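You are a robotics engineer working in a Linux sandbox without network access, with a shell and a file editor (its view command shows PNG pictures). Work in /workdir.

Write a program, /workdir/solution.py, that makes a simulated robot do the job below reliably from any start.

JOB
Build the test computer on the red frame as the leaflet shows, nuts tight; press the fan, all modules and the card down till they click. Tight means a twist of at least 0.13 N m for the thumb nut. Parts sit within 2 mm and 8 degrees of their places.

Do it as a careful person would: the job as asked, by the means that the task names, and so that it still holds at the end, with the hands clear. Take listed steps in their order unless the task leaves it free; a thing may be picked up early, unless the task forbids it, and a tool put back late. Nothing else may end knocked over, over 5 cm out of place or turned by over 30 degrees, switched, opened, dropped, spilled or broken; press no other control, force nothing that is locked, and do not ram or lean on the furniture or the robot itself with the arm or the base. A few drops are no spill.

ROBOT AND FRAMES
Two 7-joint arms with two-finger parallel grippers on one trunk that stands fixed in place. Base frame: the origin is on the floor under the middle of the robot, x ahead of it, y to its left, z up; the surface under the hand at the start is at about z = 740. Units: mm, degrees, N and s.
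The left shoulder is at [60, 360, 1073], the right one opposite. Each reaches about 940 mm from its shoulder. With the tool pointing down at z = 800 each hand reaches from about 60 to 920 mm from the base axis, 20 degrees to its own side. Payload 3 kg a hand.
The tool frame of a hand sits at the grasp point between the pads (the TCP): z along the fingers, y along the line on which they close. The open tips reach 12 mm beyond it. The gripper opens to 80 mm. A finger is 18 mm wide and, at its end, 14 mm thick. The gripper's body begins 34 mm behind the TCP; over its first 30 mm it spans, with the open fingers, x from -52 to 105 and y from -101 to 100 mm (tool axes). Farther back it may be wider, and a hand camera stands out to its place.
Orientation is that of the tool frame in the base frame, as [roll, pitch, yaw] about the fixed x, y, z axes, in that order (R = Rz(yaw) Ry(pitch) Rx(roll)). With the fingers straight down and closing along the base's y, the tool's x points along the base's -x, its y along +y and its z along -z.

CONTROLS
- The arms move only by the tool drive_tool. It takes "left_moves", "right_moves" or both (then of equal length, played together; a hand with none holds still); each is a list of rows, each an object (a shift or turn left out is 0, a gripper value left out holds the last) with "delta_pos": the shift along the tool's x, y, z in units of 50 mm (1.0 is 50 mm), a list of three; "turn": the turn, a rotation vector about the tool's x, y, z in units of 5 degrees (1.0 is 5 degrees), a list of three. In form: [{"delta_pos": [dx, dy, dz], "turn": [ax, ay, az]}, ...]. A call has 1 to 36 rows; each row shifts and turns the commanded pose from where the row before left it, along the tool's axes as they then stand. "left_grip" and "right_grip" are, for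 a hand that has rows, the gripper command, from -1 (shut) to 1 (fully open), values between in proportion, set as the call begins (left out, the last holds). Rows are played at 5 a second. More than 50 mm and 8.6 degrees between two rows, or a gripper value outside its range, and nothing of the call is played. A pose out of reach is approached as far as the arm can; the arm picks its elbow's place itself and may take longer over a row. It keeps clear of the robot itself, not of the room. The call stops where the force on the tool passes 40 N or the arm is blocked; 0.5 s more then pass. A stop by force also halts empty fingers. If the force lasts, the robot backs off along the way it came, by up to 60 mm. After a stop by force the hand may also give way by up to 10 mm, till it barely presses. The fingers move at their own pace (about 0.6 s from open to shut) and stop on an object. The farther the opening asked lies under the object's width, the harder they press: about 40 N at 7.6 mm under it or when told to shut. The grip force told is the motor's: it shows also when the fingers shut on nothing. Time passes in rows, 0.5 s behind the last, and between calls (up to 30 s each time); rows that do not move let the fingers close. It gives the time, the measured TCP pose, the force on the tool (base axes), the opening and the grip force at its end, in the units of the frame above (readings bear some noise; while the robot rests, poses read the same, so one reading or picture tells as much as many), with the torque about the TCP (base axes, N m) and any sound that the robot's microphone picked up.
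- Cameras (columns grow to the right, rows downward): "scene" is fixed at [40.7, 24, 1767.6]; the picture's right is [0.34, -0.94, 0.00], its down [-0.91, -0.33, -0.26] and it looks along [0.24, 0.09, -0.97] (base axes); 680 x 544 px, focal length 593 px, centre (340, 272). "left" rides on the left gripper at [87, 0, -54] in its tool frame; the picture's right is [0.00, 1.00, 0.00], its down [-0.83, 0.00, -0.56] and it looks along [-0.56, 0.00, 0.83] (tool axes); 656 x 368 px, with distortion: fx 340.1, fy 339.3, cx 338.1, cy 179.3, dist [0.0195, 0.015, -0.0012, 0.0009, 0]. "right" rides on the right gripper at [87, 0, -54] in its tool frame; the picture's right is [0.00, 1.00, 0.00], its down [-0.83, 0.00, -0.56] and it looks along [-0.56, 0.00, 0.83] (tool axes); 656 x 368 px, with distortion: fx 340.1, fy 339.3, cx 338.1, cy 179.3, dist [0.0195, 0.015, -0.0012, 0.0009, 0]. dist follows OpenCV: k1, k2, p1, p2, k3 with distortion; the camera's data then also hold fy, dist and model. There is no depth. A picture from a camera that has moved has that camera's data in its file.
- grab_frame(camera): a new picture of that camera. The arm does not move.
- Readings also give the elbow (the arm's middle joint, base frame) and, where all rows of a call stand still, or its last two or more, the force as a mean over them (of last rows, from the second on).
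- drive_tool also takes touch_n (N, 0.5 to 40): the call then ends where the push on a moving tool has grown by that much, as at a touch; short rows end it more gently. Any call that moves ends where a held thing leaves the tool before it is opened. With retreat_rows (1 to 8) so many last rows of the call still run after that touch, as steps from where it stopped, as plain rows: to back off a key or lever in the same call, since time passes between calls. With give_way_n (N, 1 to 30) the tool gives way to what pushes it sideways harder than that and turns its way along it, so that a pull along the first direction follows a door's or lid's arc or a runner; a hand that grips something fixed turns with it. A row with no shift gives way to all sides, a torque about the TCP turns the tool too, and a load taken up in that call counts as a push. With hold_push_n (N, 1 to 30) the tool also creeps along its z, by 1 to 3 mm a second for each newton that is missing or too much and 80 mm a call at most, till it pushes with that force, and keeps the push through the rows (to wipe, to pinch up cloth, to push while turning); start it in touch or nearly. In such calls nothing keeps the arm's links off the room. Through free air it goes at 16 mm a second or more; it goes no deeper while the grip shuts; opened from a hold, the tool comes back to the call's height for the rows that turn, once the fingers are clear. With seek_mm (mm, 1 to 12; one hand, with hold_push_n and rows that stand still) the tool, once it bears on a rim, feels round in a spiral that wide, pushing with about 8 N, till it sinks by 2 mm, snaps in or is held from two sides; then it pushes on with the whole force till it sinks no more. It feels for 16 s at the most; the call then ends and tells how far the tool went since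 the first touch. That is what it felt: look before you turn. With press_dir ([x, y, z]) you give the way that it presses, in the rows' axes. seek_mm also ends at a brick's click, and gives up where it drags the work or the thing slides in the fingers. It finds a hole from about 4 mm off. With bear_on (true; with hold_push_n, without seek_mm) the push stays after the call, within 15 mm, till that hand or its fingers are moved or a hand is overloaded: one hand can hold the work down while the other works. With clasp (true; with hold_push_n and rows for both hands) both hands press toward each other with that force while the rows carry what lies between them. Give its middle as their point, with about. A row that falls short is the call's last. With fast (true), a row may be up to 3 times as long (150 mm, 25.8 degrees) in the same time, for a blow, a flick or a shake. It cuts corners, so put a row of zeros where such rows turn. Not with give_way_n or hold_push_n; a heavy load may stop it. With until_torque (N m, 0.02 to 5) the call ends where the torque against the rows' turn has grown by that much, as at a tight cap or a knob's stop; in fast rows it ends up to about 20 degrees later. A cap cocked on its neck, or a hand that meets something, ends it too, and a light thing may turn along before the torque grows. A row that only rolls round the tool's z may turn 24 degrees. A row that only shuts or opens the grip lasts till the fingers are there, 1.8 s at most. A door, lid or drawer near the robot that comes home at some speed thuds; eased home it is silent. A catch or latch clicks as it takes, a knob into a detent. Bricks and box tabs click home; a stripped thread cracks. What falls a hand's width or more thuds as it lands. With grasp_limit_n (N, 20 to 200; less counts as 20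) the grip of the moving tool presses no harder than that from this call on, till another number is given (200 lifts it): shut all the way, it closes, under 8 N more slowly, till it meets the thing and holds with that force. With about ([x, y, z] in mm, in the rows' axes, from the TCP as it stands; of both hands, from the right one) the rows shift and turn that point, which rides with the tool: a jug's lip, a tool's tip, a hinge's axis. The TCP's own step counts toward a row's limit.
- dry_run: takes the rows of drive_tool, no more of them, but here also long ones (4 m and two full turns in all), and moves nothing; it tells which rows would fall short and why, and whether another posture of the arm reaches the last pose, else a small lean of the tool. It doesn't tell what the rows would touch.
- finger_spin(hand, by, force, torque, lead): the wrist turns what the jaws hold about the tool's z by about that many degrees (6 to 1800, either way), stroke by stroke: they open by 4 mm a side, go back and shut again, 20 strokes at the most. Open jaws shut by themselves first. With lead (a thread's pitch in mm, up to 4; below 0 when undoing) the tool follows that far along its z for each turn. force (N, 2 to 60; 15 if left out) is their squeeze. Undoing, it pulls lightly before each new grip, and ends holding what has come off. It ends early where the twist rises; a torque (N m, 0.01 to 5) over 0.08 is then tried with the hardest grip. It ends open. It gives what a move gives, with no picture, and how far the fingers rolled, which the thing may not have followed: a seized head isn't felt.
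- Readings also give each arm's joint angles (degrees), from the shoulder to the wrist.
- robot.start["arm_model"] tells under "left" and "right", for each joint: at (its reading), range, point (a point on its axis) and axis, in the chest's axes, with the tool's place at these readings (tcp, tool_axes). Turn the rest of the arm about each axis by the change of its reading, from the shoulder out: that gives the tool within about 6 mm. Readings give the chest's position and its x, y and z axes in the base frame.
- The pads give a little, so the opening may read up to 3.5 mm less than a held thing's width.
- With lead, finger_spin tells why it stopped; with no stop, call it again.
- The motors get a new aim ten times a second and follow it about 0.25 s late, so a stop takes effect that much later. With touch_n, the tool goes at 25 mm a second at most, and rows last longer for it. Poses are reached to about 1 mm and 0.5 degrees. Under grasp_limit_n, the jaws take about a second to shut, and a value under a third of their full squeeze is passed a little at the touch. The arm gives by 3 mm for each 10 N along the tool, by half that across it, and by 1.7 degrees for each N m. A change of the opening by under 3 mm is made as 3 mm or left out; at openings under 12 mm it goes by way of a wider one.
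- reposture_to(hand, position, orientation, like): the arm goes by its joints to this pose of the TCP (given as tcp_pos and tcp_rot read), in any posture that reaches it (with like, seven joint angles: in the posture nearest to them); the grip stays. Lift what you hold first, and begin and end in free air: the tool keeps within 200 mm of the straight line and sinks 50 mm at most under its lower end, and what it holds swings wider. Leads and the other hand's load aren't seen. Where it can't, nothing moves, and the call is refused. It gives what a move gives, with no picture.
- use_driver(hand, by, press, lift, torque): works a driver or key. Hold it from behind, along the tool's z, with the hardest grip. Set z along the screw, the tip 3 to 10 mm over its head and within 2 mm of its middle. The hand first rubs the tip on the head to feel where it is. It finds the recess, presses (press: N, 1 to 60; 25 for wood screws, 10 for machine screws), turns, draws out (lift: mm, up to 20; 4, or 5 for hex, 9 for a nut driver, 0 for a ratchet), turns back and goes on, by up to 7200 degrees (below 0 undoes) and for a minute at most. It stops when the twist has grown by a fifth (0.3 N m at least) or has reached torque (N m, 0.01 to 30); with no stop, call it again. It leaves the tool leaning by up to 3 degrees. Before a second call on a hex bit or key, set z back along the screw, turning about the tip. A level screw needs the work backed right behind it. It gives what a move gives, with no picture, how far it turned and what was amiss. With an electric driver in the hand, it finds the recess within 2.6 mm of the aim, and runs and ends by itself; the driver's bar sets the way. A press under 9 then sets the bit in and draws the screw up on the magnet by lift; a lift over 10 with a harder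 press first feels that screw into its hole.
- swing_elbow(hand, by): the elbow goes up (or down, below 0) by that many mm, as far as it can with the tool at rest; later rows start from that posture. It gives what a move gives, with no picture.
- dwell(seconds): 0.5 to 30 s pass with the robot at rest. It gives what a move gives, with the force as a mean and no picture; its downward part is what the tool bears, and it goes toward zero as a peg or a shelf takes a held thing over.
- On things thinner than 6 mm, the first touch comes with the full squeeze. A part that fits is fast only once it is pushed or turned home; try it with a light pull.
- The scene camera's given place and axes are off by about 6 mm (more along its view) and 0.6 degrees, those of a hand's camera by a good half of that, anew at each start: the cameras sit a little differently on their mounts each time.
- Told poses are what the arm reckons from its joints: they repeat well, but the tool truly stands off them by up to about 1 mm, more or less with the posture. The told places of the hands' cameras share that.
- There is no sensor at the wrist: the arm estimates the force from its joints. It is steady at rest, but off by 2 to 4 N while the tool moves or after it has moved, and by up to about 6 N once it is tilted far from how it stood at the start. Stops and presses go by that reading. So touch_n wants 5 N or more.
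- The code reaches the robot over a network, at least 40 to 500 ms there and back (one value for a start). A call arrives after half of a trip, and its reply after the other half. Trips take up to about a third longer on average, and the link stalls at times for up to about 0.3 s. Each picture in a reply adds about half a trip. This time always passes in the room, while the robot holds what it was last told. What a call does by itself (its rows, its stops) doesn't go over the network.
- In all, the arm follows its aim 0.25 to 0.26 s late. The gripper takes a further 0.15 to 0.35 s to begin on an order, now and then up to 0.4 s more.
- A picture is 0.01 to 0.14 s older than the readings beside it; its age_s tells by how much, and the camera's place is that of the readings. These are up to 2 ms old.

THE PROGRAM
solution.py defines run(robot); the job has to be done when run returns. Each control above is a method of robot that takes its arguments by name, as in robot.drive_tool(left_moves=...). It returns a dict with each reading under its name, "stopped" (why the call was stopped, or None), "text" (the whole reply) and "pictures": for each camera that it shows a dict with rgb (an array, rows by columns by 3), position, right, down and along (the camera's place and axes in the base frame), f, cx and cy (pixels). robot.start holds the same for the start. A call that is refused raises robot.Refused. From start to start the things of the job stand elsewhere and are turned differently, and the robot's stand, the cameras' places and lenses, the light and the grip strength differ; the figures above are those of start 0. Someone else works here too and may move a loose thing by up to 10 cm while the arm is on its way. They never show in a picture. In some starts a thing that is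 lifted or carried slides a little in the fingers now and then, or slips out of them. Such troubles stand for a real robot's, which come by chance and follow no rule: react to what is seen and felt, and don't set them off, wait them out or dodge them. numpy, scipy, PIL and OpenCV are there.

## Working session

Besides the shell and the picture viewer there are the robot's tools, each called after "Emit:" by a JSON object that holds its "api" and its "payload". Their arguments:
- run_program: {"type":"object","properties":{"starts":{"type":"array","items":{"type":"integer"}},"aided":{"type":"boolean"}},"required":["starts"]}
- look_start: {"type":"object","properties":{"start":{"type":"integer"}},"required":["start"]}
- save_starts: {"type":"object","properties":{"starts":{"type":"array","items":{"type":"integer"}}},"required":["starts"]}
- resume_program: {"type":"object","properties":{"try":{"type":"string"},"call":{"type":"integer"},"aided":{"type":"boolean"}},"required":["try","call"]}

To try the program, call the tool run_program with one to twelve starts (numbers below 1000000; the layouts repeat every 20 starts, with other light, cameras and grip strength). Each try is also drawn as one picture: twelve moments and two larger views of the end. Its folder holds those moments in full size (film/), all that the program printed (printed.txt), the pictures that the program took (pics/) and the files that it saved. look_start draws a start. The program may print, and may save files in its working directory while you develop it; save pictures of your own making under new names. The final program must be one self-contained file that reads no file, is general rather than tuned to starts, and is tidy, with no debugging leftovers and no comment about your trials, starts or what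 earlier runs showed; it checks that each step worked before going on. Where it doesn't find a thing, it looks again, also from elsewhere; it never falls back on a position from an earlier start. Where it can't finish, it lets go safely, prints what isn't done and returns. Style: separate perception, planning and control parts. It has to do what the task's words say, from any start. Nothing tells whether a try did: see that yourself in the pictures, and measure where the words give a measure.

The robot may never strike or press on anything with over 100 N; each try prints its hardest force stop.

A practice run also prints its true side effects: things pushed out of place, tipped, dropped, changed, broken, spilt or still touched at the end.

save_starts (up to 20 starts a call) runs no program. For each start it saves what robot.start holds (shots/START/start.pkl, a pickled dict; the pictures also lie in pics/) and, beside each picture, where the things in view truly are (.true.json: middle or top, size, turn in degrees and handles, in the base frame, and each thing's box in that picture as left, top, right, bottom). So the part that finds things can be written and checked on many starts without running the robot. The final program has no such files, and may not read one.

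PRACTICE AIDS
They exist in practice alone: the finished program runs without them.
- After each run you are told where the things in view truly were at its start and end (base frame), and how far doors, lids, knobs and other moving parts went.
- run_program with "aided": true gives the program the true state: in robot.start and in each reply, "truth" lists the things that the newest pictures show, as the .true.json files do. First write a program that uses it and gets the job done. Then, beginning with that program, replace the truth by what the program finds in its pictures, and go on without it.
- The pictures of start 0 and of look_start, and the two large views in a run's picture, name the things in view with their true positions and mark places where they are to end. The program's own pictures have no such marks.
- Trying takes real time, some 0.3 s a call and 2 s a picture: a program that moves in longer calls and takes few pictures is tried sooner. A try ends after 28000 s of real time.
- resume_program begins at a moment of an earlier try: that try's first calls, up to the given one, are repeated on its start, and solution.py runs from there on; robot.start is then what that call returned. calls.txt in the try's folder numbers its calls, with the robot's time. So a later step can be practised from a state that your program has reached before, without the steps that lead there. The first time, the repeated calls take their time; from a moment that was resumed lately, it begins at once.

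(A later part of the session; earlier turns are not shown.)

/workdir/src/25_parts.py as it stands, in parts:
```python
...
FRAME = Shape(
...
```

```bash
cd /workdir; d=$(ls -d runs/* | tail -1); grep -v -e inhand -e lifted -e 'at grip' $d/log.txt | cut -c1-420; cat $d/printed.txt | tail
```

```text
calib (np.float64(0.7607437883729857), np.float64(0.8257360158508277)) [ 0.13 -1.44 -2.89 -0.32  0.27 -0.07] [526.33  27.96 757.56]
calib (np.float64(0.7780972799030074), np.float64(0.8414756946041201)) [ 3.09  1.32 -1.78  0.13  0.11 -0.33] [525.27  27.79 757.85]
spacer0 fit1 0.61 [0.13 0.22 0.57 0.   0.   0.  ] [422.13 153.22 754.57]
spacer0 fit2 0.63 [-0.18 -0.07  0.24  0.01  0.02 -0.01] [421.95 153.15 754.81]
 closed 11.0 38.3 [ 1.8 -1.8  0.3] [ 0.05  0.05  0.59 -0.01  0.18 -0.39] 35.6
 base 0.79 [ 0.17  0.62  0.34 -0.01 -0.02  0.07]
 base 0.76 [-0.51  0.11  0.67  0.01 -0.03 -0.04]
 settled [ 0.22 -0.13 -0.38  0.21  0.33  0.14] [-0.9 -0.3  1. ]
   down [0.82 0.27 0.02 0.21 0.33 0.14] F [ 1.8 -1.4  1.1] gap 11.0 t 46.8 []
 check 0.79 [-0.04  0.02  0.6  -0.21 -0.02  0.  ] [([604.0, 106.0, 764.0], 46.0, 0, [758.0, 770.0])]
saved spacer0 49.5 call 34
moved
spacer1 fit1 0.66 [ 0.16 -0.05  0.18 -0.    0.    0.  ] [526.16 406.95 746.18]
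spacer1 fit2 0.67 [ 0.15  0.04 -0.25 -0.06  0.07  0.01] [526.32 406.99 745.93]
 closed 11.0 37.8 [-0.9 -2.3  0.8] [-0.12 -0.2  -0.53  0.06  0.03  0.29] 64.6
 base 0.71 [ 0.34 -0.14  0.03  0.04  0.01  0.06]
 base 0.67 [ 0.25 -0.15 -0.31  0.04  0.04  0.05]
 settled [-0.22 -0.39 -0.01 -0.05  0.04  0.04] [-0.1 -0.2  1.6]
   down [ 0.88  0.01 -0.11 -0.05  0.04  0.04] F [ 0.7 -2.4  1.8] gap 11.0 t 80.5 []
 check 0.62 [-0.06 -0.19  0.76  0.    0.01 -0.  ] [([604.0, -50.0, 764.0], -2.0, 0, [758.0, 770.0])]
saved spacer1 83.2 call 62
spacer2 fit1 0.63 [-0.47  0.48  0.56 -0.    0.   -0.  ] [321.53 216.48 746.56]
spacer2 fit2 0.64 [-0.9   0.06  1.31 -0.11 -0.15 -0.01] [320.62 216.55 747.87]
 closed 10.6 38.0 [ 2.4 -0.9  1.3] [-0.3   0.24  0.03 -0.19  0.05 -0.39] 94.9
 base 0.74 [-0.24 -0.3   0.04 -0.04 -0.02 -0.02]
 base 0.71 [ 0.04  0.06 -0.1  -0.04 -0.02 -0.05]
 settled [-0.26  0.22 -0.09  0.04 -0.1   0.2 ] [ 0.8 -1.3  1.5]
   down [-0.36  0.02 20.71  0.14 -0.1   0.2 ] F [ 0.  -1.5  0.5] gap 10.6 t 111.3 ["stopped in row 4 (left hand): TOUCH's line, as far along as th"]
 check 0.73 [-0.26 -0.02  0.78 -0.01  0.03 -0.  ] [([448.0, 106.0, 764.0], -72.0, 0, [758.0, 770.0])]
saved spacer2 114.0 call 87
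spacer3 fit1 0.66 [-0.06 -0.12  0.59 -0.    0.   -0.  ] [ 400.94 -111.12  754.59]
spacer3 fit2 0.64 [-0.71  0.18  0.99  0.03  0.01 -0.03] [ 400.23 -110.94  755.58]
 closed 11.0 38.3 [ 1. -2.  0.] [-0.33  0.14  0.12 -0.13  0.19  0.03] 126.7
 base 0.80 [ 0.71 -0.2  -0.68 -0.09  0.04 -0.01]
 base 0.78 [ 0.07  0.1   0.01 -0.05  0.02 -0.02]
 settled [-0.33  0.09  0.12  0.04  0.25  0.02] [ 0.6 -0.3  2.4]
   down [-0.23  0.19  0.82  0.04  0.25  0.02] F [ 0.4 -0.5  4.7] gap 11.0 t 138.3 []
 check 0.76 [-0.13 -0.27  1.45 -0.02  0.01 -0.  ] [([448.0, -50.0, 764.0], 40.0, 0, [758.0, 770.0])]
saved spacer3 141.0 call 110
board fit1 0.61 [-0.16  0.44  0.87 -0.04  0.03 -0.19] [548.84 252.44 757.47]
board fit2 0.55 [ 0.05 -0.1  -0.06  0.08  0.03  0.06] [548.89 252.34 757.41]
 closed 41.8 37.9 [ 1.1 -1.7  2. ] [-0.32  0.49  0.19 -0.04 -0.05 -0.27] 155.2
 base 0.00 [0. 0. 0. 0. 0. 0.]
 base 0.54 [ 0.03  0.23 -0.33  0.01  0.01  0.01]
 settled [-0.24 -0.15  0.32 -0.1   0.09 -0.02] [ 0.8 -1.4 -0.3]
   down [ 0.36 -0.35  0.82  0.1   0.09 -0.02] F [ 0.3 -1.6  3.6] gap 41.8 t 165.9 []
 check 0.65 [-0.34 -0.6   1.26  0.12  0.06 -0.17] [([526.0, 27.0, 785.0], -90.0, 0, [770.0, 800.0])]
saved board 169.4 call 133
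nut0 fit1 0.82 [ 0.27  0.08 -0.05 -0.   -0.   -0.  ] [381.27 168.08 757.95]
nut0 fit2 0.78 [-0.73  0.12  1.21 -0.1   0.2  -0.06] [380.53 168.2  759.16]
 closed 18.5 37.7 [ 0.4 -0.9  2.3] [ 0.63 -0.62  0.34  0.   -0.5  -0.24] 181.2
 base 0.78 [ 0.07  0.37 -0.28  0.02 -0.01 -0.04]
 base 0.73 [ 0.01  0.03  0.04  0.03  0.01 -0.02]
 settled [ 0.13  0.45 -0.18 -0.04  0.1   0.08] [ 1.  -3.4  0.1]
   down [-0.07  0.35  6.62 -0.04  0.1   0.08] F [ 2.  -2.6  0.9] gap 18.5 t 196.7 ["stopped in row 6 (left hand): TOUCH's line, as far along as th"]
saved nut0_on 196.7 call 156
   spin [  0.13   0.35   5.22  -2.64   1.13 109.36] F [ 0.2 -1.3 -0.2] gap 29.8 t 259.9 ['fingers rolled: 1150.0', 'strokes: 7']
['fingers rolled: 1150.0', 'strokes: 7'] [ -20.    46.6   45.8  112.6  -50.4   41.9 -194.7]
   spin [ -1.47   2.05   4.12  -2.37   1.69 108.36] F [ 1.6 -2.1  0.6] gap 28.8 t 320.4 ['fingers rolled: 900.0', 'strokes: 6']
['fingers rolled: 900.0', 'strokes: 6'] [ -20.9   47.2   46.6  112.7  -50.7   42.3 -195.8]
   spin [  -2.17    1.35    3.62    0.99   -0.33 -102.2 ] F [ 0.4 -1.3  0.2] gap 28.9 t 363.9 ['fingers rolled: 364.0', 'strokes: 5', 'stopped: the twist at the wrist rose to the torque asked for']
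['fingers rolled: 364.0', 'strokes: 5', 'stopped: the twist at the wrist rose to the torque asked for'] [  2.5  35.9  21.7 115.6 -22.8  31.7 -62.9]
 check 0.50 [-2.42  0.64 -0.03 -0.11 -0.09  0.01] [([603.0, 107.0, 779.0], -122.0, 0, [771.0, 786.0])]
saved nut0 366.4 call 162
nut1 fit1 0.83 [ 0.61 -0.02 -0.23 -0.    0.    0.  ] [ 352.61 -135.02  757.77]
nut1 fit2 0.81 [-0.68 -0.03  1.12  0.01  0.33  0.01] [ 351.94 -135.05  758.89]
 closed 18.2 38.2 [ 0.8 -3.   1.1] [-0.3  -0.15 -0.09 -0.01 -0.23 -0.01] 377.8
 base 0.77 [-1.14  0.91 -0.04 -0.07 -0.04  0.63]
 base 0.68 [-0.06 -0.01  0.09 -0.03 -0.02  0.1 ]
 settled [-0.22 -0.07  0.02 -0.07  0.4  -0.36] [-0.3  0.  -0.9]
   down [ 0.08  0.13  4.32 -0.07  0.3  -0.26] F [ 0.9  1.  -0.8] gap 18.2 t 394.2 ["stopped in row 6 (left hand): TOUCH's line, as far along as th"]
saved nut1_on 394.2 call 184
   spin [ 0.08  0.73  3.12 -1.23  0.48 99.13] F [ 1.4 -2.4  1.6] gap 29.9 t 457.3 ['fingers rolled: 1160.0', 'strokes: 7']
['fingers rolled: 1160.0', 'strokes: 7'] [   0.3   56.2   43.9   92.8  -48.    51.  -197.3]
   spin [  0.18  -0.47   0.32  -1.11   1.26 108.64] F [-0.7 -1.2 -0.1] gap 28.9 t 518.3 ['fingers rolled: 890.0', 'strokes: 6']
['fingers rolled: 890.0', 'strokes: 6'] [   1.1   56.2   42.8   92.5  -46.4   50.3 -188.8]
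   spin [  -0.82   -0.37    0.72    1.18   -0.19 -142.65] F [ 1.5 -0.8  2.2] gap 29.0 t 542.9 ['fingers rolled: 125.0', 'strokes: 3', 'stopped: the twist at the wrist rose to the torque asked for']
['fingers rolled: 125.0', 'strokes: 3', 'stopped: the twist at the wrist rose to the torque asked for'] [ 14.3  48.4  25.9  94.5 -28.   43.2 -89.1]
 check 0.60 [-0.75 -0.85  1.29  0.2  -0.29 -0.  ] [([602.0, -49.0, 779.0], -163.0, 0, [771.0, 786.0])]
saved nut1 545.6 call 190
nut2 fit1 0.83 [-0.07 -0.54 -0.18 -0.    0.    0.  ] [322.93 -48.54 749.82]
nut2 fit2 0.78 [-0.76  0.16  1.3  -0.01  0.27 -0.09] [322.18 -48.38 751.12]
 closed 18.7 38.4 [ 0.  -1.8  2.3] [-0.13 -0.12 -0.02  0.21  0.43  0.28] 559.6
 base 0.69 [-0.92 -0.89 -0.45  0.1   0.13 -0.38]
 base 0.64 [-0.07  0.07  0.15  0.05  0.11 -0.04]
 settled [-0.25  0.08 -0.76 -0.09 -0.11  0.35] [-0.7 -2.2  1.1]
   down [-0.65  0.28  4.24 -0.09 -0.1  -0.05] F [-0.7 -1.6  1.7] gap 18.6 t 570.8 ["stopped in row 6 (left hand): TOUCH's line, as far along as th"]
saved nut2_on 570.8 call 209
   spin [-1.45 -0.12  2.54  0.72 -0.86 89.25] F [ 1.6 -2.4  0.9] gap 30.8 t 634.0 ['fingers rolled: 1170.0', 'strokes: 7']
['fingers rolled: 1170.0', 'strokes: 7'] [ -25.7   33.6   51.6  139.1  -56.5   31.9 -197.5]
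   spin [-4.35 -0.72  2.54  0.32 -1.09 89.05] F [ 1.2 -2.4  0.4] gap 29.9 t 695.0 ['fingers rolled: 900.0', 'strokes: 6']
['fingers rolled: 900.0', 'strokes: 6'] [ -26.6   34.    52.5  139.5  -58.4   32.  -196.1]
   spin [  -3.95   -0.52    2.54   -0.46    1.45 -136.03] F [ 1.5 -0.3  0.9] gap 28.9 t 719.6 ['fingers rolled: 101.0', 'strokes: 3', 'stopped: the twist at the wrist rose to the torque asked for']
['fingers rolled: 101.0', 'strokes: 3', 'stopped: the twist at the wrist rose to the torque asked for'] [ -3.   23.1  31.4 141.9 -34.8  22.5 -76.7]
 check 0.10 [-0.99  0.81  2.09 -0.05 -0.06  0.  ] [([441.0, 105.0, 779.0], -66.0, 0, [771.0, 786.0])]
saved nut2 722.1 call 215
```

```bash
cd /workdir
grep -e inhand -e 'at grip' runs/013_start6/log.txt | cut -c1-150; ls runs/013_start6 | head -70 | tr '\n' ' '; grep -n "spin\|^15[0-9] " runs/013_start6/calls.txt | head -20
```

```text
 at grip True [-0.05 -0.05  0.59 -0.01  0.18 -0.39] [ 1.6 -1.6  0.3]
 inhand closed 0.71 [ 0.21  0.14  0.11  0.    0.37 -0.  ] [0.24 0.09 7.7 ]
 inhand hover55 0.58 [-0.02  0.03  0.05  0.01  0.32 -0.  ] [0.22 0.12 7.75]
 inhand hover24 0.70 [-0.02 -0.02  0.03 -0.01  0.38 -0.  ] [0.19 0.1  7.77]
 at grip True [-0.02 -0.2  -0.53  0.06  0.03 -0.21] [-0.4 -2.3  1.9]
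 inhand closed 0.67 [-0.13 -0.1  -0.1  -0.02  0.04  0.  ] [-0.26  0.09  6.37]
 inhand hover55 0.75 [ 0.   -0.02 -0.01  0.02  0.3  -0.01] [-0.26  0.06  6.35]
 inhand hover24 0.72 [ 0.05  0.01 -0.01  0.01  0.23  0.  ] [-0.21  0.07  6.35]
 at grip True [-0.3   0.14  0.03 -0.19  0.05 -0.39] [ 2.4 -1.1  1. ]
 inhand closed 0.62 [ 0.4   0.33  0.19  0.01  0.19 -0.  ] [0.09 0.11 7.22]
 inhand hover55 0.53 [ 0.02  0.07  0.07  0.02  0.76 -0.01] [0.11 0.18 7.29]
 inhand hover24 0.56 [-0.01 -0.03  0.04  0.01  0.57 -0.01] [0.1  0.15 7.33]
 at grip True [-0.33  0.14  0.12 -0.13  0.19  0.03] [ 0.9 -2.1  0. ]
 inhand closed 0.65 [ 0.29  0.27  0.13  0.04 -0.31 -0.  ] [-0.07  0.14  7.24]
 inhand hover55 0.70 [-0.01 -0.04  0.09  0.    0.62 -0.01] [-0.08  0.1   7.33]
 inhand hover24 0.69 [-0.05 -0.    0.07 -0.    0.46 -0.01] [-0.13  0.1   7.41]
 at grip True [-0.12  0.39  0.19 -0.04 -0.05 -0.17] [ 0.9 -1.5  2. ]
 inhand closed 0.48 [ 0.03  0.57  0.34 -0.05  0.18 -0.04] [ 8.66 -9.95 14.03]
 inhand hover55 0.48 [0.01 0.01 0.06 0.   0.03 0.03] [ 8.68 -9.95 14.09]
 inhand hover14 0.47 [ 0.    0.03 -0.01  0.03 -0.03  0.02] [ 8.68 -9.91 14.08]
 at grip True [ 0.23  0.48  0.04  0.   -0.5  -0.24] [ 0.7 -1.3  2.5]
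 inhand closed 0.81 [-0.08 -0.48  0.05 -0.05  0.33  0.  ] [ 0.65  0.14 10.89]
 inhand hover55 0.70 [-0.01 -0.01  0.01  0.    0.08 -0.  ] [ 0.63  0.13 10.9 ]
 inhand hover11 0.74 [ 0.04 -0.    0.04 -0.05  0.6   0.01] [ 0.68  0.13 10.94]
 at grip True [-0.3  -0.25 -0.19 -0.01 -0.23 -0.01] [ 0.9 -2.9  1.1]
 inhand closed 0.83 [ 0.15 -0.05  0.11  0.01  0.53 -0.  ] [-0.11  0.09 10.52]
 inhand hover55 0.68 [-0.1   0.02  0.03  0.04 -0.34 -0.01] [-0.21  0.11 10.54]
 inhand hover11 0.64 [ 0.09 -0.02  0.04  0.01  0.53 -0.  ] [-0.11  0.1  10.58]
 at grip True [-0.03 -0.12 -0.12  0.21  0.43  0.28] [ 0.1 -1.7  1.8]
 inhand closed 0.82 [ 0.19  0.03  0.18 -0.02  0.07 -0.  ] [-0.01  0.11 10.65]
 inhand hover55 0.77 [-0.01  0.    0.05  0.    0.28  0.  ] [-0.02  0.11 10.7 ]
 inhand hover11 0.72 [-0.02 -0.02  0.01  0.02 -0.15  0.01] [-0.05  0.09 10.71]
board.pkl calls.txt d001_spacer0.png d002_spacer0.png d003_spacer0_closed.png d004_spacer0_hover55.png d005_spacer0_hover24.png d006_spacer0_base.png d007_spacer0_done.png d008_spacer1.png d009_spacer1.png d010_spacer1_closed.png d011_spacer1_hover55.png d012_spacer1_hover24.png d013_spacer1_base.png d014_spacer1_done.png d015_spacer2.png d016_spacer2.png d017_spacer2_closed.png d018_spacer2_hover55.png d019_spacer2_hover24.png d020_spacer2_base.png d021_spacer2_done.png d022_spacer3.png d023_spacer3.png d024_spacer3_closed.png d025_spacer3_hover55.png d026_spacer3_hover24.png d027_spacer3_base.png d028_spacer3_done.png d029_board.png d030_board.png d031_board_closed.png d032_board_hover55.png d033_board_hover14.png d034_board_base.png d035_board_done.png d036_nut0.png d037_nut0.png d038_nut0_closed.png d039_nut0_hover55.png d040_nut0_hover11.png d041_nut0_base.png d042_nut0_done.png d043_nut1.png d044_nut1.png d045_nut1_closed.png d046_nut1_hover55.png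 d047_nut1_hover11.png d048_nut1_base.png d049_nut1_done.png d050_nut2.png d051_nut2.png d052_nut2_closed.png d053_nut2_hover55.png d054_nut2_hover11.png d055_nut2_base.png d056_nut2_done.png film film.png log.txt nut0.pkl nut0_on.pkl nut1.pkl nut1_on.pkl nut2.pkl nut2_on.pkl pics printed.txt solution.py 150:150 189.9 s drive_tool
151:151 190.0 s grab_frame
152:152 191.7 s drive_tool
153:153 192.7 s drive_tool
154:154 193.8 s drive_tool
155:155 194.8 s drive_tool
156:156 196.7 s drive_tool
157:157 259.9 s finger_spin
158:158 320.4 s finger_spin
159:159 363.9 s finger_spin
185:185 457.3 s finger_spin
186:186 518.3 s finger_spin
187:187 542.9 s finger_spin
210:210 634.0 s finger_spin
211:211 695.0 s finger_spin
212:212 719.6 s finger_spin
```

View /workdir/runs/013_start6/film.png

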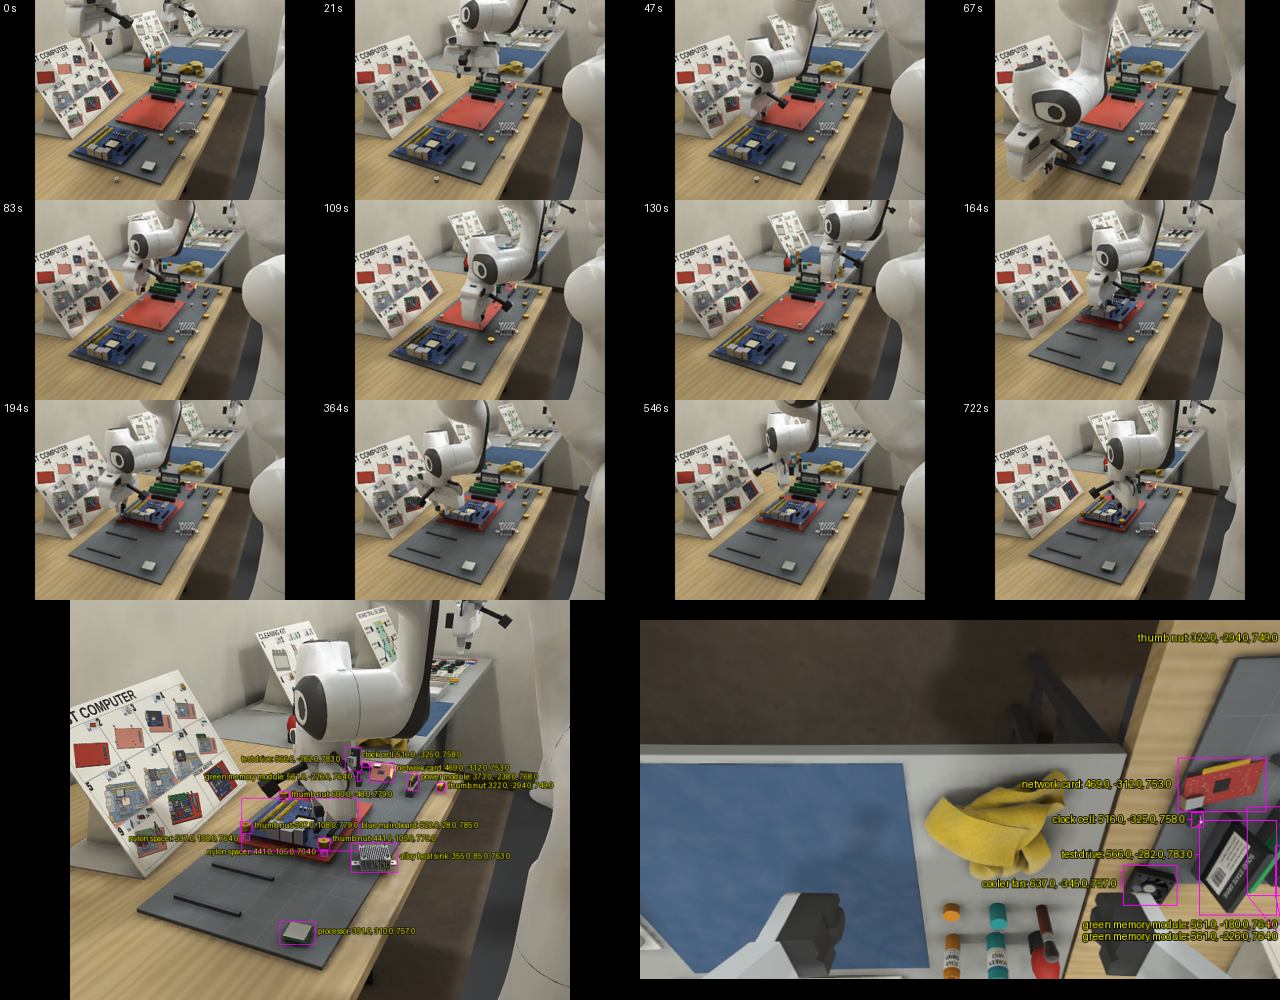

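```bash
cd /workdir && ls -la . src dev && wc -l src/* dev/*
```

```text
.:
total 84
drwxr-xr-x  8 agent agent  4096 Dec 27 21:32 .
drwxr-xr-x 22 root  root   4096 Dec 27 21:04 ..
drwxr-xr-x  2 agent agent  4096 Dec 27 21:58 dev
drwxr-xr-x  2 agent agent  4096 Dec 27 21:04 pics
drwxr-xr-x 16 agent agent  4096 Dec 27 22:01 runs
drwxr-xr-x 22 agent agent  4096 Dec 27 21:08 shots
-rw-r--r--  1 agent agent 45712 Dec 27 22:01 solution.py
drwxr-xr-x  2 agent agent  4096 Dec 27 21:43 src
drwxr-xr-x  3 agent agent  4096 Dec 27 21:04 start0

dev:
total 60
drwxr-xr-x 2 agent agent 4096 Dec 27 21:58 .
drwxr-xr-x 8 agent agent 4096 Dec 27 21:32 ..
-rw-r--r-- 1 agent agent 2832 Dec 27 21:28 ba.py
-rw-r--r-- 1 agent agent 2039 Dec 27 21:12 base.py
-rw-r--r-- 1 agent agent 2054 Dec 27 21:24 base2.py
-rwxr-xr-x 1 agent agent  266 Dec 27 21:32 build.sh
-rw-r--r-- 1 agent agent  668 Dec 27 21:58 dm.py
-rw-r--r-- 1 agent agent 1328 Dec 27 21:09 geo.py
-rw-r--r-- 1 agent agent 2936 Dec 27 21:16 kin.py
-rw-r--r-- 1 agent agent  893 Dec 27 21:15 mont.py
-rw-r--r-- 1 agent agent 1350 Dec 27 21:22 orth.py
-rw-r--r-- 1 agent agent 4329 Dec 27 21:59 tools.py
-rw-r--r-- 1 agent agent 7036 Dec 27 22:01 x_common.py

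src:
total 60
drwxr-xr-x 2 agent agent  4096 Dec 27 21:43 .
drwxr-xr-x 8 agent agent  4096 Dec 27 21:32 ..
-rw-r--r-- 1 agent agent   177 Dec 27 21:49 00_head.py
-rw-r--r-- 1 agent agent  2230 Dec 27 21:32 10_geometry.py
-rw-r--r-- 1 agent agent  8166 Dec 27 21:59 20_shapes.py
-rw-r--r-- 1 agent agent  3597 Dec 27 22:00 25_parts.py
-rw-r--r-- 1 agent agent   918 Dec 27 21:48 27_hand.py
-rw-r--r-- 1 agent agent 13217 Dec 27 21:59 30_vision.py
-rw-r--r-- 1 agent agent  4917 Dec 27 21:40 50_kinematics.py
-rw-r--r-- 1 agent agent  3876 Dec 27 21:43 60_arm.py
    8 src/00_head.py
   83 src/10_geometry.py
  162 src/20_shapes.py
   53 src/25_parts.py
   20 src/27_hand.py
  244 src/30_vision.py
   92 src/50_kinematics.py
   85 src/60_arm.py
   45 dev/ba.py
   44 dev/base.py
   38 dev/base2.py
    8 dev/build.sh
   12 dev/dm.py
   30 dev/geo.py
   61 dev/kin.py
   18 dev/mont.py
   24 dev/orth.py
   73 dev/tools.py
  108 dev/x_common.py
 1208 total
```

```bash
cd /workdir && cat src/00_head.py src/10_geometry.py src/20_shapes.py src/25_parts.py src/27_hand.py
```

```text
"""Builds the test computer on the red frame, as the leaflet shows."""

import copy
import itertools

import cv2
import numpy as np
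from scipy.spatial.transform import Rotation
# ----------------------------------------------------------------------------
# Geometry: poses are 4 x 4 matrices, lengths are mm, angles degrees
# ----------------------------------------------------------------------------

UP = np.array([0.0, 0.0, 1.0])


def unit(v):
    v = np.asarray(v, float)
    return v / np.maximum(np.linalg.norm(v, axis=-1, keepdims=True), 1e-9)


def shift(x=0.0, y=0.0, z=0.0):
    pose = np.eye(4)
    pose[:3, 3] = x, y, z
    return pose


def turn(axis, angle=1.0):
    """A turn about 'x', 'y' or 'z', or by a rotation vector."""
    if isinstance(axis, str):
        axis = np.eye(3)["xyz".index(axis)]
    pose = np.eye(4)
    pose[:3, :3] = Rotation.from_rotvec(np.asarray(axis, float) * angle, degrees=True).as_matrix()
    return pose


def placed(pose, point):
    """The same orientation at another place."""
    pose = pose.copy()
    pose[:3, 3] = point
    return pose


def inverse(pose):
    return placed(placed(pose, 0).T, -pose[:3, :3].T @ pose[:3, 3])


def apply(pose, points):
    return np.asarray(points, float) @ pose[:3, :3].T + pose[:3, 3]


def rotation_vector(pose):
    return Rotation.from_matrix(pose[:3, :3]).as_rotvec(degrees=True)


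def nudged(pose, step):
    """Shifted by step[:3] and turned about its own origin by step[3:], both in outer axes."""
    return placed(turn(step[3:]) @ pose, pose[:3, 3] + step[:3])


def difference(a, b):
    """The step that nudges pose b to pose a."""
    return np.r_[a[:3, 3] - b[:3, 3], rotation_vector(a @ inverse(b))]


def angle_between(a, b):
    return float(np.degrees(np.arccos(np.clip(unit(a) @ unit(b), -1, 1))))


def bearing(v):
    return float(np.degrees(np.arctan2(v[1], v[0])))


def wrapped(angle, period=360.0):
    return (angle + period / 2) % period - period / 2


def frame_from(y_axis, z_axis, point):
    """A pose with this z axis, and its y axis as near to y_axis as can be."""
    z = unit(z_axis)
    x = unit(np.cross(y_axis, z))
    pose = shift(*point)
    pose[:3, :3] = np.c_[x, np.cross(z, x), z]
    return pose


def aligning(a, b):
    """The smallest turn that brings direction a to direction b."""
    return turn(unit(np.cross(a, b)), angle_between(a, b))


DOWN = turn("y", 180)
# ----------------------------------------------------------------------------
# Shapes: every thing is a few boxes and cylinders, each of one material
# ----------------------------------------------------------------------------

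# Colour of a material: range of log(R/G), of log(B/G) and of the brightest channel,
# in a picture that is balanced so that the mat is grey at 0.45.
MATERIALS = {
    "black": ((-0.25, 0.45), (-0.25, 0.3), (0.0, 0.36)),
    "grey": ((-0.12, 0.12), (-0.15, 0.15), (0.12, 0.62)),
    "metal": ((-0.12, 0.22), (-0.3, 0.15), (0.14, 2.0)),
    "white": ((-0.08, 0.16), (-0.24, 0.1), (0.17, 2.0)),
    "hole": ((-1.0, 1.2), (-1.5, 1.0), (0.0, 0.9)),
    "red": ((0.5, 2.5), (-0.5, 0.3), (0.12, 2.0)),
    "blue": ((-1.2, -0.12), (0.2, 1.2), (0.08, 2.0)),
    "green": ((-2.0, -0.25), (-0.9, -0.05), (0.08, 2.0)),
    "gold": ((0.0, 0.55), (-3.0, -0.6), (0.12, 2.0)),
    "ring": ((0.0, 0.4), (-1.2, -0.2), (0.3, 2.0)),
}
MATERIAL_NAMES = list(MATERIALS)


def box(x, y, z, material, traced=True):
    """A box from three (low, high) ranges; a single number r stands for (-r, r).

    A solid that is not traced hides things and is in the way, but gives no edges.
    """
    ranges = [(-r, r) if np.isscalar(r) else r for r in (x, y, z)]
    return [(np.array(ranges, float).T, -1, MATERIAL_NAMES.index(material), traced)]


def around(middle, half):
    return middle - half, middle + half


def cylinder(x, y, radius, z, material, traced=True):
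    (corners, _, colour, _), = box(around(x, radius), around(y, radius), z, material)
    return [(corners, 2, colour, traced)]


def socket(x, y, half_x, half_y, z, material, wall=2.0):
    """An open box with thin walls."""
    inner_x, inner_y = half_x - wall, half_y - wall
    return (box(around(x, half_x), around(y, half_y), z, material)
            + box(around(x, inner_x), around(y, inner_y), (z[1] - 0.5, z[1] + 0.02), "hole", False))


class Shape:
    def __init__(self, *solids):
        solids = [solid for group in solids for solid in group]
        self.low, self.high = np.array([solid[0] for solid in solids]).transpose(1, 0, 2)
        self.axis, self.material, self.traced = (np.array([solid[i] for solid in solids]) for i in (1, 2, 3))
        self.bounds = np.array([self.low.min(0), self.high.max(0)])
        self.radius = float(np.linalg.norm(self.bounds[1] - self.bounds[0]) / 2)
        self._edges = self._fixed_edges()

    def _fixed_edges(self, spacing=1.5):
        """Points on box edges and cylinder rims: solid, place within it (0 to 1), tangent, crowd.

        The crowd is the number of neighbours that share a point's error in the model.
        """
        rows = [np.zeros((0, 8))]
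        for i in np.flatnonzero(self.traced):
            size = self.high[i] - self.low[i]
            if self.axis[i] < 0:
                for a in np.flatnonzero(size > 2.5):
                    count = int(min(size[a] / spacing, 8 + size[a] / 4))
                    for corner in itertools.product((0, 1), repeat=2):
                        place = np.insert(np.tile(corner, (count, 1)).astype(float), a,
                                          np.linspace(1 / size[a], 1 - 1 / size[a], count), axis=1)
                        rows.append(np.c_[np.full(count, i), place, np.tile(np.eye(3)[a], (count, 1)),
                                          np.full(count, count * min(1, 40 / size[a]))])
            else:
                a = self.axis[i]
                count = int(max(14, np.pi * size[a - 1] / spacing))
                phase = np.arange(count) * 2 * np.pi / count
                ring = np.c_[np.cos(phase), np.sin(phase)]
                for end in (0, 1):
                    rows.append(np.c_[np.full(count, i), np.insert(ring / 2 + 0.5, a, end, axis=1),
                                      np.insert(ring[:, ::-1] * (-1, 1), a, 0, axis=1), np.full(count, count / 6)])
        return np.concatenate(rows)

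    def edges(self, eye):
        """All edge points, with the outlines of cylinders as they are seen from the eye."""
        rows = [self._edges]
        for i in np.flatnonzero(self.traced & (self.axis >= 0)):
            a, size = self.axis[i], self.high[i] - self.low[i]
            to_eye = np.delete(eye - (self.low[i] + self.high[i]) / 2, a)
            near = size[a - 1] / 2 / max(np.linalg.norm(to_eye), 1e-6)
            if size[a] > 2.5 and near < 0.8:
                count = int(size[a] / 1.2)
                along = np.linspace(0.8 / size[a], 1 - 0.8 / size[a], count)
                for side in (-1, 1):
                    phase = np.arctan2(to_eye[1], to_eye[0]) + side * np.arccos(near)
                    ring = np.tile([np.cos(phase), np.sin(phase)], (count, 1))
                    rows.append(np.c_[np.full(count, i), np.insert(ring / 2 + 0.5, a, along, axis=1),
                                      np.tile(np.eye(3)[a], (count, 1)), np.full(count, count)])
        rows = np.concatenate(rows)
        solid = rows[:, 0].astype(int)
        return self.low[solid] + rows[:, 1:4] * (self.high - self.low)[solid], rows[:, 4:7], rows[:, [0, 1, 2, 3, 7]]

    def cast(self, eye, rays):
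        """For rays eye + t * ray: the first t that hits, the solid and the face's axis."""
        rays = np.where(np.abs(rays) < 1e-9, 1e-9, rays)
        first, second = (self.low - eye) / rays[:, None], (self.high - eye) / rays[:, None]
        near, far = np.minimum(first, second), np.maximum(first, second)
        face, enter, leave = near.argmax(2), near.max(2), far.min(2)
        for i in np.flatnonzero(self.axis >= 0):
            a = self.axis[i]
            start = np.delete(eye - (self.low[i] + self.high[i]) / 2, a)
            flat = np.delete(rays, a, axis=1)
            square, half = (flat ** 2).sum(1), flat @ start
            gap = half ** 2 - square * (start @ start - ((self.high[i] - self.low[i])[a - 1] / 2) ** 2)
            root = np.sqrt(np.maximum(gap, 0))
            side = (-half - root) / square
            face[:, i] = np.where(side > near[:, i, a], 3, a)
            enter[:, i] = np.maximum(side, near[:, i, a])
            leave[:, i] = np.where(gap > 0, np.minimum((root - half) / square, far[:, i, a]), -1)
        enter = np.where((enter < leave) & (enter > 0), enter, np.inf)
        solid, rows = enter.argmin(1), np.arange(len(rays))
        return enter[rows, solid], solid, face[rows, solid]

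    def distance(self, points):
        """How far points lie outside the shape (below 0: inside)."""
        offset = np.abs(points[:, None] - (self.low + self.high) / 2)
        half = (self.high - self.low) / 2
        over = offset - half
        for i in np.flatnonzero(self.axis >= 0):
            across = [k for k in range(3) if k != self.axis[i]]
            over[:, i, across[0]] = np.linalg.norm(offset[:, i, across], axis=1) - half[i, across[0]]
            over[:, i, across[1]] = -1e3
        return (np.linalg.norm(np.maximum(over, 0), axis=2) + np.minimum(over.max(2), 0)).min(1)

    def surface(self, spacing):
        """Points all over the solids."""
        clouds = []
        for low, high, a in zip(self.low, self.high, self.axis):
            counts = np.maximum(np.ceil((high - low) / spacing).astype(int) + 1, 2 if a < 0 else 3)
            grid = np.stack(np.meshgrid(*[np.linspace(-1, 1, n) for n in counts]), -1).reshape(-1, 3)
            grid = grid[np.abs(grid).max(1) > 0.999]
            if a >= 0:
                across = [k for k in range(3) if k != a]
                flat = grid[:, across]
                grid[:, across] = unit(flat) * np.abs(flat).max(1, keepdims=True)
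            clouds.append((low + high) / 2 + grid * (high - low) / 2)
        return np.concatenate(clouds)


class Body:
    """A shape at a pose in the base frame."""

    def __init__(self, shape, pose):
        self.shape, self.pose = shape, pose

    @property
    def middle(self):
        return apply(self.pose, self.shape.bounds.mean(0))

    def cast(self, eye, rays):
        return self.shape.cast(apply(inverse(self.pose), eye), rays @ self.pose[:3, :3])

    def distance(self, points):
        return self.shape.distance(apply(inverse(self.pose), points))
# The parts, each in the axes that it has in the finished computer: x toward the drive's
# slot, y toward the memory modules, z up.
CORNERS = [(-1, 1), (1, 1), (-1, -1), (1, -1)]
HOLES = [(78.0 * i, 78.0 * j) for i, j in CORNERS]


def at_corners(half, solid):
    return [piece for i, j in CORNERS for piece in solid(half * i, half * j)]


# The frame's origin lies on its top, in the middle of the four studs.
FRAME = Shape(
    box((-96.65, 152.65), 94.65, (-4.5, 0), "red"),
    at_corners(78, lambda x, y: cylinder(x, y, 2, (0, 10.5), "hole", False) + cylinder(x, y, 1.8, (10.5, 20), "metal")),
    socket(130, 0, 7.4, 53.5, (0, 16), "black"))
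SPACER = Shape(cylinder(0, 0, 6, 6, "white"), cylinder(0, 0, 2.1, 6.02, "hole"))
NUT = Shape(cylinder(0, 0, 10, (-5, 5), "gold"), cylinder(0, 0, 5, (-10, -5), "gold"),
            cylinder(0, 0, 2.0, (-10.02, 5.02), "hole"))
BOARD = Shape(
    box(85, 85, (-1.6, 0), "blue"),
    at_corners(78, lambda x, y: cylinder(x, y, 4.7, (-0.1, 0.02), "ring") + cylinder(x, y, 2.3, (-0.1, 0.04), "hole")),
    box(68, around(64, 3.8), (0, 7.3), "gold"), box(68, around(44, 3.8), (0, 7.3), "gold"),
    box((-85, -63), (6, 32), (0, 26), "metal"), box((-85, -63), (-20, 4), (0, 22), "metal"),
    box((-85, -63), (-41, -23), (0, 28), "metal"),
    box(around(-10, 17), around(-6, 17), (0, 2.4), "white"),
    box((-31, -29), around(-6, 21.2), (0, 5.7), "black"), box((9, 11), around(-6, 21.2), (0, 5.7), "black"),
    [piece for x in ((-29, -22), (2, 9)) for y in ((-27.2, -25.2), (13.2, 15.2))
     for piece in box(x, y, (0, 5.7), "black", False)],
    cylinder(-42, -6, 1.6, (0, 16.5), "gold"), cylinder(22, -6, 1.6, (0, 16.5), "gold"),
    [piece for y in range(-18, 23, 10)
     for piece in cylinder(42, y, 3, (0, 7.2), "black", False) + cylinder(42, y, 2.9, (7.2, 7.4), "metal")],
    box((54, 74), (-8, 12), (0, 0.8), "black"), box((-50, -42), (22, 30), (0, 0.8), "black"),
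    box((-55, -45), (-57, -47), (0, 0.8), "black"), box((4, 12), (-52, -44), (0, 0.8), "black"),
    socket(-24, -44, 12.3, 3.8, (0, 7.4), "black"), socket(52, -42, 26, 6.1, (0, 10), "metal"),
    socket(-15, -72, 28, 3.4, (0, 7), "black"))
PROCESSOR = Shape(box(19, 19, (0, 1.8), "green"), box(16, 16, (1.8, 5), "metal"))
SINK = Shape(
    box(25, 25, (0, 24), "metal"), box(39, 7, (0, 2.7), "metal"),
    cylinder(-32, 0, 2.3, (-0.02, 2.72), "hole"), cylinder(32, 0, 2.3, (-0.02, 2.72), "hole"),
    at_corners(20, lambda x, y: cylinder(x, y, 1.6, (24, 31), "metal", False)))
FAN = Shape(box(25, 25, (0, 15), "black"), cylinder(0, 0, 7.5, (14, 15.02), "white"),
            at_corners(20, lambda x, y: cylinder(x, y, 1.9, (-0.02, 15.02), "hole")))
CELL = Shape([(np.array([[-10, -1.6, 0], [10, 1.6, 20]], float), 1, MATERIAL_NAMES.index("metal"), True)])
MEMORY = Shape(box(63, 2.8, (8, 31.5), "green"), box(66.5, 0.7, (0, 31), "green"))
DRIVE = Shape(box(3.5, 50, (0, 70), "black"))
POWER = Shape(box(26, 0.8, (17.5, 40), "gold"), box(26, 5, (8, 17.5), "white"), box(23, 3.5, (0, 8), "white"),
              [piece for x in (-16, 0, 16) for piece in box(around(x, 5), 5.4, (22, 34.5), "black")])
CARD = Shape(box(42, 0.8, (8, 52), "red"), box((-30, 20), 0.8, (0, 8), "gold"),
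             box((-42, -22), 7, (34, 49), "metal"), box((-8.5, 7), 2, (21, 36), "black"))
HOLDERS = Shape(
    socket(208, 35, 6.3, 70, (-10, 5), "grey"), socket(254, 35, 6.3, 70, (-10, 5), "grey"),
    socket(310, 40, 6.8, 53.3, (-10, 5), "grey"), socket(353, -10, 4.7, 13.2, (-10, 0.7), "grey"),
    socket(253, -87, 45.3, 4.1, (-10, 6), "grey"), socket(266, -153, 29.2, 8.2, (-10, 5.4), "grey"))
# The hand, in the tool's axes.
WIDEST = 80.0


def on_finger(side, gap, pieces):
    return [solid for x, across, *rest in pieces
            for solid in box(x, sorted(side * (gap / 2 + y) for y in across), *rest)]


def fingers(gap):
    return Shape(*[on_finger(side, gap, [(9.5, (0, 14.5), (-4, 11), "black", False),
                                         (10, (0, 20), (-8, -4), "black", False),
                                         (10.5, (0, 26), (-34, -8), "black", False)]) for side in (-1, 1)])


# The sides of the open fingertips that the hand's camera sees.
FINGER_FACES = [Shape(on_finger(side, WIDEST, [
    ((8.98, 9), (1.5, 9.2), (-4, 9.3), "black", True), ((8.98, 9), (9.2, 14.3), (-4, 9.3), "white", True),
    ((8.98, 9), (-2, 1.5), (-7, 9.3), "black", False), ((8.98, 9), (1.5, 9.2), (-7, -4), "black", False),
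    ((8.98, 9), (9.2, 14.3), (-7, -4), "white", False)])) for side in (-1, 1)]
```

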